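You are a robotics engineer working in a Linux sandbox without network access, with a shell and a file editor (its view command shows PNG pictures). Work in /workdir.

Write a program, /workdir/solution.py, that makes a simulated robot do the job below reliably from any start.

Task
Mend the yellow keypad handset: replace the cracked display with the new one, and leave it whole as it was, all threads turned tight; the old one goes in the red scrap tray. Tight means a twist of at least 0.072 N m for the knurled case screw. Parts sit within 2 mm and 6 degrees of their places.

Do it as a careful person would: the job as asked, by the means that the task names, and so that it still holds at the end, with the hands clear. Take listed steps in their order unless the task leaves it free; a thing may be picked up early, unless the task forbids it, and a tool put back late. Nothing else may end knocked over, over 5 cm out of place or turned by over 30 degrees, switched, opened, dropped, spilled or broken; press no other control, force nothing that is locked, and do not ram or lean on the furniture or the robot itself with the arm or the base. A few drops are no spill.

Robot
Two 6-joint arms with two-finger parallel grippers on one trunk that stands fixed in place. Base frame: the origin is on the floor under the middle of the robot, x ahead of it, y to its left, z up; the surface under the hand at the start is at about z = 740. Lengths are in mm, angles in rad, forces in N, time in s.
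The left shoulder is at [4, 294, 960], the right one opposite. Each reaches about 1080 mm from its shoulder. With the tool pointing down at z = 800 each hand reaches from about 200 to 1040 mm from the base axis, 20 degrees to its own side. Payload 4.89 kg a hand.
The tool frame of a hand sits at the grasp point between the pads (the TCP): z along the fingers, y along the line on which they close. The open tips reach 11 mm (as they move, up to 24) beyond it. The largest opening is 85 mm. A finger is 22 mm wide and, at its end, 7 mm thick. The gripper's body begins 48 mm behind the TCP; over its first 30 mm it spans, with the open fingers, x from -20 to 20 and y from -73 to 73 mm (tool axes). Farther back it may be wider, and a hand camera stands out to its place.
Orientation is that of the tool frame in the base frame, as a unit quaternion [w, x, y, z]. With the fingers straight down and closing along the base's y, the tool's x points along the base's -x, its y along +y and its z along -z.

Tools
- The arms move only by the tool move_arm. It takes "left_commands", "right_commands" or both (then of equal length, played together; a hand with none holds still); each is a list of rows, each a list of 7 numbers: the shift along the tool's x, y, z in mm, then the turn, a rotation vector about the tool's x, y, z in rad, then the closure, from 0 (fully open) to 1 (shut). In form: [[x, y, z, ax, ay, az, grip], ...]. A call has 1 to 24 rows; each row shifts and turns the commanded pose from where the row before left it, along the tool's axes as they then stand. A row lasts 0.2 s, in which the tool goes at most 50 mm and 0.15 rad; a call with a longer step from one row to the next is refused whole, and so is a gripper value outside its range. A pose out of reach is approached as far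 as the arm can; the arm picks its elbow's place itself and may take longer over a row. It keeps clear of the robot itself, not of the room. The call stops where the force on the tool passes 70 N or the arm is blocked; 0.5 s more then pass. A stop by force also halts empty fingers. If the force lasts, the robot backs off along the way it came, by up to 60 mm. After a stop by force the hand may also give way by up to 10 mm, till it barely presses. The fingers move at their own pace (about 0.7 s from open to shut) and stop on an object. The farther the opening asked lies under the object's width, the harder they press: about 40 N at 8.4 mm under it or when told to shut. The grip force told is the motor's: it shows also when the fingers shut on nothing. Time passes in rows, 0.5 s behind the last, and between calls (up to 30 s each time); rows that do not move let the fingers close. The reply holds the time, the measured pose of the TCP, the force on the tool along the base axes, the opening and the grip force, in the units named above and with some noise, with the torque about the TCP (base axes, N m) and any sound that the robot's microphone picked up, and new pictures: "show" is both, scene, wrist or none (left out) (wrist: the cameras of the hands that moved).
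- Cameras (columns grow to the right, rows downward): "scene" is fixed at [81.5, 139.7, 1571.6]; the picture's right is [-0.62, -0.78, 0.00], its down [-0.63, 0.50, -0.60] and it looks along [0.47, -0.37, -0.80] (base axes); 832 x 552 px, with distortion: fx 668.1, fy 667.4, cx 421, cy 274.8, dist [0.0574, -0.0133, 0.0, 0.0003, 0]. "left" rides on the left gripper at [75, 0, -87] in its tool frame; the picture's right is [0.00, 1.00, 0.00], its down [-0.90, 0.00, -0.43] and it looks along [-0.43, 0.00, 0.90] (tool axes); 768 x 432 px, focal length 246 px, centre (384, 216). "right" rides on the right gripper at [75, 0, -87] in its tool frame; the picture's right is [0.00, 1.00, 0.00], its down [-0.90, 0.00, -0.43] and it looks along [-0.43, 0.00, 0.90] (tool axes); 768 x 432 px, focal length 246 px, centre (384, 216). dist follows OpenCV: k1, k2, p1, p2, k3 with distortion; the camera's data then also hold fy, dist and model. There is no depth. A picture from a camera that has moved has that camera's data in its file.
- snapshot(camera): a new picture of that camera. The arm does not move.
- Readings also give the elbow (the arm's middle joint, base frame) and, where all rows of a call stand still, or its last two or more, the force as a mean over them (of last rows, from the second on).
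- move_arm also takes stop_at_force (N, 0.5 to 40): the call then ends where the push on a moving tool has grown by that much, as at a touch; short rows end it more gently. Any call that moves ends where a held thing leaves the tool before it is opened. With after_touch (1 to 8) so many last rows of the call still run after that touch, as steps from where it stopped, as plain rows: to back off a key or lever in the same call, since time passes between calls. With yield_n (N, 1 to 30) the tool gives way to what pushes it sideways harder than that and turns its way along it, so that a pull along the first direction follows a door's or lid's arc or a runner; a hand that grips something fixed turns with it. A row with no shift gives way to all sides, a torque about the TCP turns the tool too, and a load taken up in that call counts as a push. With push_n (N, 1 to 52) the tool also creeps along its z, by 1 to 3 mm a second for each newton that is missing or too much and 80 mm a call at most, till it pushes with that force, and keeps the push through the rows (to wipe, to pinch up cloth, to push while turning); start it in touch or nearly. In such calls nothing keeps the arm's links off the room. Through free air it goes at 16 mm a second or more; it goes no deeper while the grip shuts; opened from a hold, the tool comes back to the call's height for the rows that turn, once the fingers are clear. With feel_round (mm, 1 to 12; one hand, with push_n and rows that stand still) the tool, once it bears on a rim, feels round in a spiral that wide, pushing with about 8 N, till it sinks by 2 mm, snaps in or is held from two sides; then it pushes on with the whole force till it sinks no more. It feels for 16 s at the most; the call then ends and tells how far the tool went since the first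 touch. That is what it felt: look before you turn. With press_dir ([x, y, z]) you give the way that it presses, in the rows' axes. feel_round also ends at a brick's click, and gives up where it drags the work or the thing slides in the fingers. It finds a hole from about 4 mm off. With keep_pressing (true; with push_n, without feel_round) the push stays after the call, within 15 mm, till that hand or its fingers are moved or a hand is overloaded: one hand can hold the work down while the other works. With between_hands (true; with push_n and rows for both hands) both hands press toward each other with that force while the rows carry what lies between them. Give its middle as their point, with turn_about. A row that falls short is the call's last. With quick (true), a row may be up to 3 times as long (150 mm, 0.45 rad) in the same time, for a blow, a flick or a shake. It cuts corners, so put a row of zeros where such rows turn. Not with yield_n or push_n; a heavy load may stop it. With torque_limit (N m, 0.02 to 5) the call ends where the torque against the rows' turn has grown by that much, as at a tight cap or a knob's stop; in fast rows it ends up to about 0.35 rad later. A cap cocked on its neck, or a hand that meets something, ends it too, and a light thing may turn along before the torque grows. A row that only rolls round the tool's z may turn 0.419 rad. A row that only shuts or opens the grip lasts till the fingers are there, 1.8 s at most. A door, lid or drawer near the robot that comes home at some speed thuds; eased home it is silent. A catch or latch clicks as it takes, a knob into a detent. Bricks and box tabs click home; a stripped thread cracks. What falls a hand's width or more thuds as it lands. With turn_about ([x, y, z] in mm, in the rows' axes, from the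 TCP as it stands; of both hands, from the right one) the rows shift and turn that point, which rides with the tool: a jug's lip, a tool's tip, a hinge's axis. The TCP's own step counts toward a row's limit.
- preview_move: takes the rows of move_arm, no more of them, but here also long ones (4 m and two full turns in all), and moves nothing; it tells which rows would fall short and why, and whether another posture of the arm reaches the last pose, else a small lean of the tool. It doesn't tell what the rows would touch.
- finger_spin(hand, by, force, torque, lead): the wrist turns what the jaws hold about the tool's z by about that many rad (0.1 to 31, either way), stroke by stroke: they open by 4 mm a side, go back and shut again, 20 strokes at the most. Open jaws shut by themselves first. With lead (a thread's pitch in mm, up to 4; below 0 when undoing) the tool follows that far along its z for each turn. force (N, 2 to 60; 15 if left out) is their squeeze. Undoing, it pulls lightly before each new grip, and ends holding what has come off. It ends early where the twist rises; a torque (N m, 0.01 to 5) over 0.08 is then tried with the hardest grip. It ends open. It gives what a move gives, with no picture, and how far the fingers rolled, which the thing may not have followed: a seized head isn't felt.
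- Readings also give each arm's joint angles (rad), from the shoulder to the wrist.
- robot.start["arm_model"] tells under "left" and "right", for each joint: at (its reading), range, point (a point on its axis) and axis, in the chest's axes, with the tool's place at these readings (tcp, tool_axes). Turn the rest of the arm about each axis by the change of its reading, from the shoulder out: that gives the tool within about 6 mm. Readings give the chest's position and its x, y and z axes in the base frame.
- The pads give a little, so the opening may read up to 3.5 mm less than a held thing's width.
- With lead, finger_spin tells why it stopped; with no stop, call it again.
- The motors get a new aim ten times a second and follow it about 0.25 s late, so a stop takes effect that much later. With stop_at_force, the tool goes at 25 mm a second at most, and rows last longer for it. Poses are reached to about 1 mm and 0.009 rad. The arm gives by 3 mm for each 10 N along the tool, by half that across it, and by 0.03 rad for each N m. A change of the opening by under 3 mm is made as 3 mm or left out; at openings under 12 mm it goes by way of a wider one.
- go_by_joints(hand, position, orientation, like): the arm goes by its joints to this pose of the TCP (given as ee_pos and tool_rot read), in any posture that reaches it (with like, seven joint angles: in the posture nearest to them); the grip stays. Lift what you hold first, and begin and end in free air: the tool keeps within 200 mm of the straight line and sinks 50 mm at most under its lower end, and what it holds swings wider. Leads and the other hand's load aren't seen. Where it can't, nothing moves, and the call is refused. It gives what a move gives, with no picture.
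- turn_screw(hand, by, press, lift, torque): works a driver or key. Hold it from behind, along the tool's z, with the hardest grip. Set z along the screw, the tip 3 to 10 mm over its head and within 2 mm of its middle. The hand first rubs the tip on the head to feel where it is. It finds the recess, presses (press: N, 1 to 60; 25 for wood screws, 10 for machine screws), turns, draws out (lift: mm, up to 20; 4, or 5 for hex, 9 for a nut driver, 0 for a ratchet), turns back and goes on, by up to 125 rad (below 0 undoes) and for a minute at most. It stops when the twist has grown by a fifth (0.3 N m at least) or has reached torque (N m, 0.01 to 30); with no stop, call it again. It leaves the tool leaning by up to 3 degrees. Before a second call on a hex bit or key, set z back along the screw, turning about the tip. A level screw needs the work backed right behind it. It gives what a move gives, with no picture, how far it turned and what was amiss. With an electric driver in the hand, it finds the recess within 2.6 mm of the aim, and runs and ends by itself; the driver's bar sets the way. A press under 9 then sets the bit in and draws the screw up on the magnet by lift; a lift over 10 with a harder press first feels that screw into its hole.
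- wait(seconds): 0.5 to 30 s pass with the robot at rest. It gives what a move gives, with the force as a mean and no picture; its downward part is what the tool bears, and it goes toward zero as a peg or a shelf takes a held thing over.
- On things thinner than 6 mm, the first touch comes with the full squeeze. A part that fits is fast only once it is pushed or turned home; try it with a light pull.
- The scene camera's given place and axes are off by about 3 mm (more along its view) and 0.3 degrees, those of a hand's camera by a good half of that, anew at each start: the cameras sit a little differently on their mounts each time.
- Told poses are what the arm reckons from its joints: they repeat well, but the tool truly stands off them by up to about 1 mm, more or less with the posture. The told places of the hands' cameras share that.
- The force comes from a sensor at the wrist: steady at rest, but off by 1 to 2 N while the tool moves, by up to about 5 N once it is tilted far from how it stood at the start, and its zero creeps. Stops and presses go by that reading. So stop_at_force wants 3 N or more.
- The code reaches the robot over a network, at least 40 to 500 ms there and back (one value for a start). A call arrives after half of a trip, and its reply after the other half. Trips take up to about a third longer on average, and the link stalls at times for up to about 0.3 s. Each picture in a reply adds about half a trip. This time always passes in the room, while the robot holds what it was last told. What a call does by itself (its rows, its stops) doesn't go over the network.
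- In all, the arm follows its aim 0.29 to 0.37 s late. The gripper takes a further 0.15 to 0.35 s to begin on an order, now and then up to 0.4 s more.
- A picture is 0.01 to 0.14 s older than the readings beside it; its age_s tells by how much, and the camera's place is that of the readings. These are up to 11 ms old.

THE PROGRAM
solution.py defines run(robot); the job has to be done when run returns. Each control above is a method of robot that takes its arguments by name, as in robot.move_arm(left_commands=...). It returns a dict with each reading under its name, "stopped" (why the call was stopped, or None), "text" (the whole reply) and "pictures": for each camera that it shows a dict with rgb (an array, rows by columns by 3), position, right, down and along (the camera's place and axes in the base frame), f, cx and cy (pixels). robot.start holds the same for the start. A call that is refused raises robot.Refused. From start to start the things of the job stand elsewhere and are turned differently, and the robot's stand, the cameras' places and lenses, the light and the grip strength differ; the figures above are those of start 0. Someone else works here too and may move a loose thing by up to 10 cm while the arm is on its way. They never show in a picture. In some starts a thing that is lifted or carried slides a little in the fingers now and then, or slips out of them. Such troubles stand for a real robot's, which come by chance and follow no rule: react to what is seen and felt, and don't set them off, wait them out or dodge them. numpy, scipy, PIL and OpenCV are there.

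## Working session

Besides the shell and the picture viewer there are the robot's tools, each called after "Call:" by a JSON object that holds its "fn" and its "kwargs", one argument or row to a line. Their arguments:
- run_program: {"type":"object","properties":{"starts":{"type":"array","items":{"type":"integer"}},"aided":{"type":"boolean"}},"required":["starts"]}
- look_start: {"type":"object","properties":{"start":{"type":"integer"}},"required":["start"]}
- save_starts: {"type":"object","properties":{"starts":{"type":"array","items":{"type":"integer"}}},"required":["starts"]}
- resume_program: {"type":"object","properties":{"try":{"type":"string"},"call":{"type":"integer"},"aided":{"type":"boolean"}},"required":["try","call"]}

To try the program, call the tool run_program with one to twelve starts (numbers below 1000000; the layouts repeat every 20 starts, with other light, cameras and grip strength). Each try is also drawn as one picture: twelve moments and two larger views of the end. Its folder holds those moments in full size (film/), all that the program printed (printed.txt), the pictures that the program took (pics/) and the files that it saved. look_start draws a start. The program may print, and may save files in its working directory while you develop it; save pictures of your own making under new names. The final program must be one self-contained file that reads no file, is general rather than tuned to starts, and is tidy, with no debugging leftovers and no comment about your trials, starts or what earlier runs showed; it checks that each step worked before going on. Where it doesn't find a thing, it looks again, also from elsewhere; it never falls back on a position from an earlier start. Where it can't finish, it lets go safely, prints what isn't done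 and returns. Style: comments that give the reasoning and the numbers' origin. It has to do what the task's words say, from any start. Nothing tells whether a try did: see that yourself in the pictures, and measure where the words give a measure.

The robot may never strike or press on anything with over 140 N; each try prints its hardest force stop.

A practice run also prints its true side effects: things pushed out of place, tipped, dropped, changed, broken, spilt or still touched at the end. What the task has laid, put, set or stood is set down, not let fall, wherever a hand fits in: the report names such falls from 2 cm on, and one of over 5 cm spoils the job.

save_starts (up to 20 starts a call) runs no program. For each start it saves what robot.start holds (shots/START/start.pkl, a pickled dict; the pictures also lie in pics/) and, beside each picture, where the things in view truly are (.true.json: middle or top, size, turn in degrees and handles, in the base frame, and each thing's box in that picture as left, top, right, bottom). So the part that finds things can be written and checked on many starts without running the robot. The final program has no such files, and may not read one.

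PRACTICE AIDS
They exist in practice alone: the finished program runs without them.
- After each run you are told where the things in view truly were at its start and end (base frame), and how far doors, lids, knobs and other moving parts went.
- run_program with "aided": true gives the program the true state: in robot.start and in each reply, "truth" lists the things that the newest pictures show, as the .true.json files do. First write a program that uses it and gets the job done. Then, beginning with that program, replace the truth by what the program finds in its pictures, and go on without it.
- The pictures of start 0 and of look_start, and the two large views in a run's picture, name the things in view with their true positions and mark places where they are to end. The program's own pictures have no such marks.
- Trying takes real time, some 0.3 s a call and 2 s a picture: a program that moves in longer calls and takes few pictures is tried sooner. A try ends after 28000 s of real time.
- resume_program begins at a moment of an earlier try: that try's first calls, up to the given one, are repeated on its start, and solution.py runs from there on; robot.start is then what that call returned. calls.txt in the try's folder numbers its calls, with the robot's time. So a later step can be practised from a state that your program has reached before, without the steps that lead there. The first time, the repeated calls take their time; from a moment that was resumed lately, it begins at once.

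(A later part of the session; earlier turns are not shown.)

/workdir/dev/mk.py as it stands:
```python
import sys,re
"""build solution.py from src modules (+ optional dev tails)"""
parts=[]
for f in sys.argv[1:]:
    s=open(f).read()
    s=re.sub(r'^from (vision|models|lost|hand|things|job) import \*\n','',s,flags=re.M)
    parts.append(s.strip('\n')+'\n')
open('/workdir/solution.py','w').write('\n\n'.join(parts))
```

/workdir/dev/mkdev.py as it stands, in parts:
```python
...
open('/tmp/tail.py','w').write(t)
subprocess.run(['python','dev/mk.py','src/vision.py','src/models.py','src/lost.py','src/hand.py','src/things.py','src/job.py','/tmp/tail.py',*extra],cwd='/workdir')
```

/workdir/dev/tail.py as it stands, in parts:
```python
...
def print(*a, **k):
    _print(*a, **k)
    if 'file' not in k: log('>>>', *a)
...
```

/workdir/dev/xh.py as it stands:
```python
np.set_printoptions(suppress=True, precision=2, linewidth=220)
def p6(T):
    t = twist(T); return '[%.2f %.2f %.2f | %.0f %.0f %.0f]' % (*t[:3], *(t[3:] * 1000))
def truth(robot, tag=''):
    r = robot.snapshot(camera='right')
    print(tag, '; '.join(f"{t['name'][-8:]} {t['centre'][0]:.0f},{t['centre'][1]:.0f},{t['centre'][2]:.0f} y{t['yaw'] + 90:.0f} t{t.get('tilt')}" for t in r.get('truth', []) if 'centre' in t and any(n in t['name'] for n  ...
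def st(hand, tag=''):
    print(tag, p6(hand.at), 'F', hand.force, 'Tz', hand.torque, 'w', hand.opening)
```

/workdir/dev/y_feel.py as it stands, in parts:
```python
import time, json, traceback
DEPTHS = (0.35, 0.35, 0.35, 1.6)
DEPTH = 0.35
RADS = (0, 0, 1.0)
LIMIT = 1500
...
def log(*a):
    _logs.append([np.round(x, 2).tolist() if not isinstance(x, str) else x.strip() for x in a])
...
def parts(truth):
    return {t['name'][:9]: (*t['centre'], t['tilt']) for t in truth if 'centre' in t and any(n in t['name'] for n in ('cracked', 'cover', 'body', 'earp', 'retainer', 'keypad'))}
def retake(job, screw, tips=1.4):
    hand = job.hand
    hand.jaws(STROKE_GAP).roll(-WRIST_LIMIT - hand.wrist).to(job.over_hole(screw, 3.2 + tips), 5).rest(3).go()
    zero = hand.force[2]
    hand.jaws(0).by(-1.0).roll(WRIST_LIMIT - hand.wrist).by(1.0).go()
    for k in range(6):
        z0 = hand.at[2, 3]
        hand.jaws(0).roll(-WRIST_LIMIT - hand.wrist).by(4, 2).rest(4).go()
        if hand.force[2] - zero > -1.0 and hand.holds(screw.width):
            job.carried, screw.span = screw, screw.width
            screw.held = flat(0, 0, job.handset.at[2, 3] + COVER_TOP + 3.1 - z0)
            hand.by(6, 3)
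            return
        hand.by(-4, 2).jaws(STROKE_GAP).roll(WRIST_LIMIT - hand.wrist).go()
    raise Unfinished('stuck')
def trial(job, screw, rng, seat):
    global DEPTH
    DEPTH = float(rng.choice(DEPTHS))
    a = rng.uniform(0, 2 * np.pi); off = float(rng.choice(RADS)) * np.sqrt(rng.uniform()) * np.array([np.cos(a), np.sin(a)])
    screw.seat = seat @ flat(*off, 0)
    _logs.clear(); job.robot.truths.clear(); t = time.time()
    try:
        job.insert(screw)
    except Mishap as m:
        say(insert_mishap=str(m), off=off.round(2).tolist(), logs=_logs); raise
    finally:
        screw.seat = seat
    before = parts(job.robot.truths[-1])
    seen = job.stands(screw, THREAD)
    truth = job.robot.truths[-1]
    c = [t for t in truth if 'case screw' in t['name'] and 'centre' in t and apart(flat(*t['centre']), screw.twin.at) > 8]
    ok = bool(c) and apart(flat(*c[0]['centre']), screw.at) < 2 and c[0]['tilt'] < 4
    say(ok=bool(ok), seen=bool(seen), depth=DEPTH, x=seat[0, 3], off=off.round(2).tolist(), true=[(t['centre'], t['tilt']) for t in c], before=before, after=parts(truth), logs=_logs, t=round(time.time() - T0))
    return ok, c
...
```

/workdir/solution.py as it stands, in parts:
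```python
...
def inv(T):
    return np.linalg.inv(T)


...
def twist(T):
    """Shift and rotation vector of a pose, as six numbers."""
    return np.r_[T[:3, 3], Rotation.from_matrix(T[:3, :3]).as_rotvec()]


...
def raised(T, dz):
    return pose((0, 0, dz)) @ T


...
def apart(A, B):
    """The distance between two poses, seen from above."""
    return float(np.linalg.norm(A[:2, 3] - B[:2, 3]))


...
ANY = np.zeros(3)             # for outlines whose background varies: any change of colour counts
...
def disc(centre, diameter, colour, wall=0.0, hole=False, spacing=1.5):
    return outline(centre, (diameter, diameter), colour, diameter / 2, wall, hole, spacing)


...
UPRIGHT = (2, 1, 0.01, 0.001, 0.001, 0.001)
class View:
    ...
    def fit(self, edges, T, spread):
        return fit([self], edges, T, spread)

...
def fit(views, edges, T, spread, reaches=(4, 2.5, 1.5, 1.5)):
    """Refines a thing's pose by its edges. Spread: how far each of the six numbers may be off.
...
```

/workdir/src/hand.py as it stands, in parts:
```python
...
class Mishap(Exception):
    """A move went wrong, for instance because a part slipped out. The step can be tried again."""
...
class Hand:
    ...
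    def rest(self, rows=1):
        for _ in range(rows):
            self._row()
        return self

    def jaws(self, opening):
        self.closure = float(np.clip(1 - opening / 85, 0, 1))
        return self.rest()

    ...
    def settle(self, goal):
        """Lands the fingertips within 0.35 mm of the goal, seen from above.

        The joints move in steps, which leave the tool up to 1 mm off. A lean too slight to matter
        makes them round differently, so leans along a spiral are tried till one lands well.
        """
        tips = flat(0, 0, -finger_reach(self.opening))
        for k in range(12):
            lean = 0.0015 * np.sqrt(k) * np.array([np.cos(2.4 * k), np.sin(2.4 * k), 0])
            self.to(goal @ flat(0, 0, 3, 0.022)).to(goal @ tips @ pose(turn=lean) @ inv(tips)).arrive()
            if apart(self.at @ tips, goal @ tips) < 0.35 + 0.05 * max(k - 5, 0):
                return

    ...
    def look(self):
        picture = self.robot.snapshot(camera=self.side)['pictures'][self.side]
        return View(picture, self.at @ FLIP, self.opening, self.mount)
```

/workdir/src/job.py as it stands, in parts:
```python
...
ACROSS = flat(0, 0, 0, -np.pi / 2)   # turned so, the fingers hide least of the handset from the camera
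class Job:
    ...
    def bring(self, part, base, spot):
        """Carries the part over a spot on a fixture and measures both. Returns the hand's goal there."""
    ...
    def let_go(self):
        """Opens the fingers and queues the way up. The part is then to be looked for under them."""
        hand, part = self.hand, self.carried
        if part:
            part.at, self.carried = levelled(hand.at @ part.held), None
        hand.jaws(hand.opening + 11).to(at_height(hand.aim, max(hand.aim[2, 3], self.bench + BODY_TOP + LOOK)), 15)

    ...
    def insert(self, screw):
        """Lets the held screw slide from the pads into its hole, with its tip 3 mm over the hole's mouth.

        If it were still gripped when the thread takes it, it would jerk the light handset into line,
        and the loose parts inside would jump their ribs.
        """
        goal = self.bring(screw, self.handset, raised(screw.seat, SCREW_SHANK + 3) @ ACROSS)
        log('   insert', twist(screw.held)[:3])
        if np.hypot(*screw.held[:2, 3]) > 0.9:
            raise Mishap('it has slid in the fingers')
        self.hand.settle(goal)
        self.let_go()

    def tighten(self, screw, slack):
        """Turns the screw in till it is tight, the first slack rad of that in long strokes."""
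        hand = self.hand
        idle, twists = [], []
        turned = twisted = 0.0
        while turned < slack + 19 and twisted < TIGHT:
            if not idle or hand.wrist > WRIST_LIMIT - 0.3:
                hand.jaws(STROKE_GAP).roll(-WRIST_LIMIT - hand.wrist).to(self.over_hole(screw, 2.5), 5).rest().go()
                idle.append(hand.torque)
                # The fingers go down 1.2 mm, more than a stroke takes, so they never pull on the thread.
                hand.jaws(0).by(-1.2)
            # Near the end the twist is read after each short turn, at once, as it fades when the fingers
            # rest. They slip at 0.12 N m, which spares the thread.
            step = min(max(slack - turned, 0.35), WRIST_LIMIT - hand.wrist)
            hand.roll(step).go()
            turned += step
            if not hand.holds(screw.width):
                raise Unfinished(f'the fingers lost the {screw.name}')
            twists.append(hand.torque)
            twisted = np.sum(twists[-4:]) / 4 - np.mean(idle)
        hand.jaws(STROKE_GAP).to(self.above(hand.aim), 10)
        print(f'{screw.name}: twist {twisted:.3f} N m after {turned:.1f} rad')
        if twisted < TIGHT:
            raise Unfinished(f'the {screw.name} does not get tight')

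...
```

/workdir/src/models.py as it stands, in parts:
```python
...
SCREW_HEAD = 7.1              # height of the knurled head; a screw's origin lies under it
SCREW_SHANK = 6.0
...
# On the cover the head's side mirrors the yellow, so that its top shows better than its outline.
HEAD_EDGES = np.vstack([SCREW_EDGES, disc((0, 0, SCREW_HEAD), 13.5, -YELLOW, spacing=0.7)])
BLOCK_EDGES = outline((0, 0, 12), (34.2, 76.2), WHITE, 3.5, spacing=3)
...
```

```bash
cd /workdir; sed -n 36,42p src/models.py; python - <<'EOF'
s=open('src/job.py').read()
old=s[s.index("        goal = self.bring(screw, self.handset, raised(screw.seat, SCREW_SHANK + 3) @ ACROSS)"):s.index('    def tighten(self')]
new='''        hand, spot = self.hand, raised(screw.seat, SCREW_SHANK + 3) @ ACROSS
        self.bring(screw, self.handset, spot)
        log('   insert', twist(screw.held)[:3])
        goal, share = self.handset.at @ spot, 1.0
        # From 0.8 mm out it may bounce off the rim, so a last look at the head's face checks the aim.
        for allowed in (0.3, 0.3, 0.4, 0.5):
            if share < 0.5 or np.hypot(*screw.held[:2, 3]) > 0.9:
                break
            hand.settle(goal @ inv(screw.held))
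            head, share = hand.look().fit(FACE_EDGES, hand.at @ screw.held, UPRIGHT)
            screw.held = inv(hand.at) @ head
            log('   face', twist(screw.held)[:3], (head - goal)[:2, 3], share)
            if share >= 0.5 and apart(head, goal) < allowed:
                return self.let_go()
        raise Mishap('it has slid in the fingers')

'''
open('src/job.py','w').write(s.replace(old,new))
s=open('src/hand.py').read()
s=s.replace('Lands the fingertips within 0.35 mm','Lands the fingertips within 0.25 mm').replace('< 0.35 + 0.05 * max(k - 5, 0)','< 0.25 + 0.05 * max(k - 5, 0)')
open('src/hand.py','w').write(s)
s=open('src/models.py').read()
line=[l for l in s.split('\n') if l.startswith('HEAD_EDGES')][0]
s=s.replace(line,line+"\n# The foot of a held head mirrors the cover and is faint there, but its face stands out all round.\nFACE_EDGES = disc((0, 0, SCREW_HEAD), 13.5, ANY, spacing=0.7)")
open('src/models.py','w').write(s)

s=open('dev/y_feel.py').read()
s=s.replace("DEPTHS = (0.35, 0.35, 0.35, 1.6)\nDEPTH = 0.35\nRADS = (0, 0, 1.0)","SOFTS = (0, 1)\nRADS = (0, 0.35, 0.6)")
s=s.replace("COVER_TOP + 3.1 - z0","COVER_TOP + 2.8 - z0")
s=s.replace("    global DEPTH\n    DEPTH = float(rng.choice(DEPTHS))\n","    soft = int(rng.choice(SOFTS))\n").replace(" * np.sqrt(rng.uniform()) * "," * ").replace("depth=DEPTH","soft=soft, block=block")
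s=s.replace("def trial(job, screw, rng, seat):","def trial(job, screw, rng, seat, block):").replace("trial(job, screw, rng, seat)\n","trial(job, screw, rng, seat, stored)\n")
s=s.replace("    try:\n        job.insert(screw)\n","    def let_go():\n        if soft: job.hand.jaws(12.4).rest()\n        Job.let_go(job)\n    job.let_go = let_go\n    try:\n        job.insert(screw)\n").replace("        screw.seat = seat\n","        screw.seat = seat; del job.let_go\n")
s=s.replace("before = parts(job.robot.truths[-1])","before = parts(job.robot.truths[0])")
open('dev/y_look.py','w').write(s)
EOF
cat > dev/an_look.py <<'EOF'
import json,glob,sys,numpy as np
R=[];M=[]
for pat in sys.argv[1:]:
  for f in sorted(glob.glob(f'/workdir/runs/{pat}/trials.txt')):
    rs=[json.loads(l) for l in open(f)]
    tr=[r for r in rs if 'ok' in r]; M+=[(f.split('/')[-2],r) for r in rs if 'insert_mishap' in r]
    for i,r in enumerate(tr):
        r['run']=f.split('/')[-2]+f'#{i}'; L=[l for l in r['logs'] if l[0]=='face']; r['n']=len(L); r['last']=L[-1]
        r['d']=np.array(r['off'])+L[-1][2]; r['r']=np.hypot(*r['d'])
        mv={k:np.array(r['after'][k])-r['before'][k] for k in r['after'] if k in r['before']}
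        r['jump']={k:v.tolist() for k,v in mv.items() if np.abs(v[:2]).max()>1.5 or abs(v[2])>0.9 or abs(v[3])>1}
    R+=tr
    print(f.split('/')[-2],len(tr),'miss',sum(not r['ok'] for r in tr),'share min %.2f'%min([r['last'][3] for r in tr]+[1]),[str(list(r.values())[0])[:24] for r in rs if 'ok' not in r and 'insert_mishap' not in r][:5])
bins=[0,.2,.35,.5,.65,.8,9]
def tab(name,sel): print('%-10s'%name,' '.join('%2d/%-3d'%(sum(not r['ok'] for r in sel if a<=r['r']<b),sum(1 for r in sel if a<=r['r']<b)) for a,b in zip(bins,bins[1:])),'jumps',sum(bool(r['jump']) for r in sel if r['ok']))
print(bins); tab('all',R)
for k in ('soft','block','x'):
    for v in sorted({r[k] for r in R}): tab(f'{k}={v}',[r for r in R if r[k]==v])
print('looks',np.bincount([r['n'] for r in R]),'unseen',sum(r['ok'] and not r['seen'] for r in R))
for r in sorted(R,key=lambda r:r['r'])[:999]:
    if not r['ok'] or r['jump']: print(r['run'][4:],'ok' if r['ok'] else 'MISS','s',r['soft'],'b',int(r['block']),'d',r['d'].round(2),'held',r['last'][1],r['true'][:1] if not r['ok'] else r['jump'])
for run,r in M[:12]: print(run,r['insert_mishap'][:30],[l[1:] for l in r['logs']])
print(len(M),'insert mishaps')
EOF
python dev/mkz.py dev/y_look.py LIMIT=2700; python -c "import ast;ast.parse(open('solution.py').read())"; grep -n "def trial" -A22 solution.py | cut -c1-150; rm -rf runs/06[34578]_*/pics
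```

```text
TAB_EDGES = outline((-21.6, 0, 4), (2.7, 18.1), ORANGE, spacing=0.8)
DISPLAY_EDGES = np.vstack([outline((0, 0, 4), (45.8, 43.8), ANY, spacing=3), TAB_EDGES])
SCREW_EDGES = disc((0, 0, SCREW_HEAD), 13.5, ANY, wall=SCREW_HEAD, spacing=0.7)
# On the cover the head's side mirrors the yellow, so that its top shows better than its outline.
HEAD_EDGES = np.vstack([SCREW_EDGES, disc((0, 0, SCREW_HEAD), 13.5, -YELLOW, spacing=0.7)])
BLOCK_EDGES = outline((0, 0, 12), (34.2, 76.2), WHITE, 3.5, spacing=3)
TRAY_EDGES = outline((0, 0, 22), (109.5, 129.7), RED, 10, wall=12, spacing=5)   # its wall tapers, so less of it shows
1607:def trial(job, screw, rng, seat, block):
1608-    soft = int(rng.choice(SOFTS))
1609-    a = rng.uniform(0, 2 * np.pi); off = float(rng.choice(RADS)) * np.array([np.cos(a), np.sin(a)])
1610-    screw.seat = seat @ flat(*off, 0)
1611-    _logs.clear(); job.robot.truths.clear(); t = time.time()
1612-    def let_go():
1613-        if soft: job.hand.jaws(12.4).rest()
1614-        Job.let_go(job)
1615-    job.let_go = let_go
1616-    try:
1617-        job.insert(screw)
1618-    except Mishap as m:
1619-        say(insert_mishap=str(m), off=off.round(2).tolist(), logs=_logs); raise
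1620-    finally:
1621-        screw.seat = seat; del job.let_go
1622-    before = parts(job.robot.truths[0])
1623-    seen = job.stands(screw, THREAD)
1624-    truth = job.robot.truths[-1]
1625-    c = [t for t in truth if 'case screw' in t['name'] and 'centre' in t and apart(flat(*t['centre']), screw.twin.at) > 8]
1626-    ok = bool(c) and apart(flat(*c[0]['centre']), screw.at) < 2 and c[0]['tilt'] < 4
1627-    say(ok=bool(ok), seen=bool(seen), soft=soft, block=block, x=seat[0, 3], off=off.round(2).tolist(), true=[(t['centre'], t['tilt']) for t in c]
1628-    return ok, c
1629-def run(robot):
```

```bash
cd /workdir && ls && wc -l solution.py final_060.py && cat dev/y_look.py && cat dev/an_look.py
```

```text
debug.txt
dev
final_060.py
pics
runs
shots
solution.py
src
src_bak_019
src_bak_025
src_bak_034
src_bak_047
src_bak_052
src_bak_053
src_bak_055
src_bak_060
src_feel
start0
  1659 solution.py
  1544 final_060.py
  3203 total
import time, json, traceback
SOFTS = (0, 1)
RADS = (0, 0.35, 0.6)
LIMIT = 1500
_out = open('trials.txt', 'w')
_logs = []
def log(*a):
    _logs.append([np.round(x, 2).tolist() if not isinstance(x, str) else x.strip() for x in a])
def say(**k):
    _out.write(json.dumps(k) + '\n'); _out.flush()
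class Spy:
    def __init__(self, robot): self._r, self.truths = robot, []
    def __getattr__(self, n): return getattr(self._r, n)
    def snapshot(self, **k):
        r = self._r.snapshot(**k); self.truths.append(r['truth']); return r
def parts(truth):
    return {t['name'][:9]: (*t['centre'], t['tilt']) for t in truth if 'centre' in t and any(n in t['name'] for n in ('cracked', 'cover', 'body', 'earp', 'retainer', 'keypad'))}
def retake(job, screw, tips=1.4):
    hand = job.hand
    hand.jaws(STROKE_GAP).roll(-WRIST_LIMIT - hand.wrist).to(job.over_hole(screw, 3.2 + tips), 5).rest(3).go()
    zero = hand.force[2]
    hand.jaws(0).by(-1.0).roll(WRIST_LIMIT - hand.wrist).by(1.0).go()
    for k in range(6):
        z0 = hand.at[2, 3]
        hand.jaws(0).roll(-WRIST_LIMIT - hand.wrist).by(4, 2).rest(4).go()
        if hand.force[2] - zero > -1.0 and hand.holds(screw.width):
            job.carried, screw.span = screw, screw.width
            screw.held = flat(0, 0, job.handset.at[2, 3] + COVER_TOP + 2.8 - z0)
            hand.by(6, 3)
            return
        hand.by(-4, 2).jaws(STROKE_GAP).roll(WRIST_LIMIT - hand.wrist).go()
    raise Unfinished('stuck')
def trial(job, screw, rng, seat, block):
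    soft = int(rng.choice(SOFTS))
    a = rng.uniform(0, 2 * np.pi); off = float(rng.choice(RADS)) * np.array([np.cos(a), np.sin(a)])
    screw.seat = seat @ flat(*off, 0)
    _logs.clear(); job.robot.truths.clear(); t = time.time()
    def let_go():
        if soft: job.hand.jaws(12.4).rest()
        Job.let_go(job)
    job.let_go = let_go
    try:
        job.insert(screw)
    except Mishap as m:
        say(insert_mishap=str(m), off=off.round(2).tolist(), logs=_logs); raise
    finally:
        screw.seat = seat; del job.let_go
    before = parts(job.robot.truths[0])
    seen = job.stands(screw, THREAD)
    truth = job.robot.truths[-1]
    c = [t for t in truth if 'case screw' in t['name'] and 'centre' in t and apart(flat(*t['centre']), screw.twin.at) > 8]
    ok = bool(c) and apart(flat(*c[0]['centre']), screw.at) < 2 and c[0]['tilt'] < 4
    say(ok=bool(ok), seen=bool(seen), soft=soft, block=block, x=seat[0, 3], off=off.round(2).tolist(), true=[(t['centre'], t['tilt']) for t in c], before=before, after=parts(truth), logs=_logs, t=round(time.time() - T0))
    return ok, c
def run(robot):
    global T0
    T0 = time.time()
    job = Job(Spy(robot))
    rng = np.random.default_rng(int(robot.start['pictures']['scene']['rgb'].sum()) + int(T0))
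    job.find_handset(); job.find_fixtures(); job.take_out_screws()
    seats = [s.seat for s in job.screws]
    for screw, seat in list(zip(job.screws, seats))[::int(rng.choice((1, -1)))]:
        try:
            stored = True
            while time.time() - T0 < LIMIT:
                try:
                    if stored:
                        job.take_screw(screw); job.skirt(screw)
                    else:
                        retake(job, screw)
                    ok, c = trial(job, screw, rng, seat, stored)
                    stored = False
                    if not ok:
                        if not c or c[0]['centre'][2] < 700: break
                        screw.at = flat(*c[0]['centre'])
                        raise Mishap('missed')
                except Mishap as m:
                    say(mishap=str(m))
                    job.rescue(screw, None); stored = screw.is_stored()
        except Unfinished as m:
            say(unfinished=str(m))
            job.let_go(); job.hand.go()
    job.hand.to(flat(400, -400, 1100)).go()
import json,glob,sys,numpy as np
R=[];M=[]
for pat in sys.argv[1:]:
  for f in sorted(glob.glob(f'/workdir/runs/{pat}/trials.txt')):
    rs=[json.loads(l) for l in open(f)]
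    tr=[r for r in rs if 'ok' in r]; M+=[(f.split('/')[-2],r) for r in rs if 'insert_mishap' in r]
    for i,r in enumerate(tr):
        r['run']=f.split('/')[-2]+f'#{i}'; L=[l for l in r['logs'] if l[0]=='face']; r['n']=len(L); r['last']=L[-1]
        r['d']=np.array(r['off'])+L[-1][2]; r['r']=np.hypot(*r['d'])
        mv={k:np.array(r['after'][k])-r['before'][k] for k in r['after'] if k in r['before']}
        r['jump']={k:v.tolist() for k,v in mv.items() if np.abs(v[:2]).max()>1.5 or abs(v[2])>0.9 or abs(v[3])>1}
    R+=tr
    print(f.split('/')[-2],len(tr),'miss',sum(not r['ok'] for r in tr),'share min %.2f'%min([r['last'][3] for r in tr]+[1]),[str(list(r.values())[0])[:24] for r in rs if 'ok' not in r and 'insert_mishap' not in r][:5])
bins=[0,.2,.35,.5,.65,.8,9]
def tab(name,sel): print('%-10s'%name,' '.join('%2d/%-3d'%(sum(not r['ok'] for r in sel if a<=r['r']<b),sum(1 for r in sel if a<=r['r']<b)) for a,b in zip(bins,bins[1:])),'jumps',sum(bool(r['jump']) for r in sel if r['ok']))
print(bins); tab('all',R)
for k in ('soft','block','x'):
    for v in sorted({r[k] for r in R}): tab(f'{k}={v}',[r for r in R if r[k]==v])
print('looks',np.bincount([r['n'] for r in R]),'unseen',sum(r['ok'] and not r['seen'] for r in R))
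for r in sorted(R,key=lambda r:r['r'])[:999]:
    if not r['ok'] or r['jump']: print(r['run'][4:],'ok' if r['ok'] else 'MISS','s',r['soft'],'b',int(r['block']),'d',r['d'].round(2),'held',r['last'][1],r['true'][:1] if not r['ok'] else r['jump'])
for run,r in M[:12]: print(run,r['insert_mishap'][:30],[l[1:] for l in r['logs']])
print(len(M),'insert mishaps')
```

```bash
cd /workdir && diff -r src_bak_060 src; cat dev/mkz.py; cat dev/mkfinal.py
```

```text
diff -r src_bak_060/hand.py src/hand.py
125c125
<         """Lands the fingertips within 0.35 mm of the goal, seen from above.
---
>         """Lands the fingertips within 0.25 mm of the goal, seen from above.
134c134
<             if apart(self.at @ tips, goal @ tips) < 0.35 + 0.05 * max(k - 5, 0):
---
>             if apart(self.at @ tips, goal @ tips) < 0.25 + 0.05 * max(k - 5, 0):
diff -r src_bak_060/job.py src/job.py
561c561,562
<         goal = self.bring(screw, self.handset, raised(screw.seat, SCREW_SHANK + 3) @ ACROSS)
---
>         hand, spot = self.hand, raised(screw.seat, SCREW_SHANK + 3) @ ACROSS
>         self.bring(screw, self.handset, spot)
563,566c564,575
<         if np.hypot(*screw.held[:2, 3]) > 0.9:
<             raise Mishap('it has slid in the fingers')
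<         self.hand.settle(goal)
<         self.let_go()
---
>         goal, share = self.handset.at @ spot, 1.0
>         # From 0.8 mm out it may bounce off the rim, so a last look at the head's face checks the aim.
>         for allowed in (0.3, 0.3, 0.4, 0.5):
>             if share < 0.5 or np.hypot(*screw.held[:2, 3]) > 0.9:
>                 break
>             hand.settle(goal @ inv(screw.held))
>             head, share = hand.look().fit(FACE_EDGES, hand.at @ screw.held, UPRIGHT)
>             screw.held = inv(hand.at) @ head
>             log('   face', twist(screw.held)[:3], (head - goal)[:2, 3], share)
>             if share >= 0.5 and apart(head, goal) < allowed:
>                 return self.let_go()
>         raise Mishap('it has slid in the fingers')
diff -r src_bak_060/models.py src/models.py
40a41,42
> # The foot of a held head mirrors the cover and is faint there, but its face stands out all round.
> FACE_EDGES = disc((0, 0, SCREW_HEAD), 13.5, ANY, spacing=0.7)
"""python dev/mkz.py body.py [NAME=value ...] : sources with their log lines + helpers + body -> solution.py"""
import sys,subprocess
subprocess.run(['python','dev/mk.py',*[f'src/{m}.py' for m in ('vision','models','lost','hand','things','job')]],cwd='/workdir',stdout=subprocess.DEVNULL)
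src=open('/workdir/solution.py').read().replace('surface - 0.35','surface - DEPTH')
sets='\n'.join(a for a in sys.argv[2:] if '=' in a)
open('/workdir/solution.py','w').write(src+'\n'+open('/workdir/dev/xh.py').read()+'\n'+open(sys.argv[1]).read()+'\n'+sets+'\n')
"""build the final solution.py: the src modules without their log lines"""
import re,subprocess
subprocess.run(['python','dev/mk.py',*[f'src/{m}.py' for m in ('vision','models','lost','hand','things','job')]],cwd='/workdir')
s=open('/workdir/solution.py').read()
s=re.sub(r'^ *log\(.*\)\n','',s,flags=re.M)
open('/workdir/solution.py','w').write(s)
for i,l in enumerate(s.split('\n'),1):
    if len(l)>120: print('long',i,len(l),l.strip()[:60])
assert 'log(' not in s.replace('np.log(','')
import ast
t=ast.parse(s)
names=[n.id for n in ast.walk(t) if isinstance(n,ast.Name) and isinstance(n.ctx,ast.Load)]+[n.attr for n in ast.walk(t) if isinstance(n,ast.Attribute) and isinstance(n.ctx,ast.Load)]
for n in ast.walk(t):
    if isinstance(n,(ast.FunctionDef,ast.ClassDef)) and n.name not in names and not n.name.startswith('__'): print('unused def',n.name)
    if isinstance(n,ast.Name) and isinstance(n.ctx,ast.Store) and n.id not in names and n.id!='_': print('unused name',n.id)
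    if isinstance(n,ast.Attribute) and isinstance(n.ctx,ast.Store) and n.attr not in names: print('unused attr',n.attr)
for f in ast.walk(t):
    if isinstance(f,ast.FunctionDef):
        loads={n.id for n in ast.walk(f) if isinstance(n,ast.Name) and isinstance(n.ctx,ast.Load)}
        st={n.id for n in ast.walk(f) if isinstance(n,ast.Name) and isinstance(n.ctx,ast.Store)}|{a.arg for a in f.args.args}
        nl={x for n in ast.walk(f) if isinstance(n,ast.Nonlocal) for x in n.names}
        if st-loads-nl-{'_','self'}: print('unused in',f.name,st-loads-nl-{'_','self'})
print(len(s.split('\n')),'lines')
```

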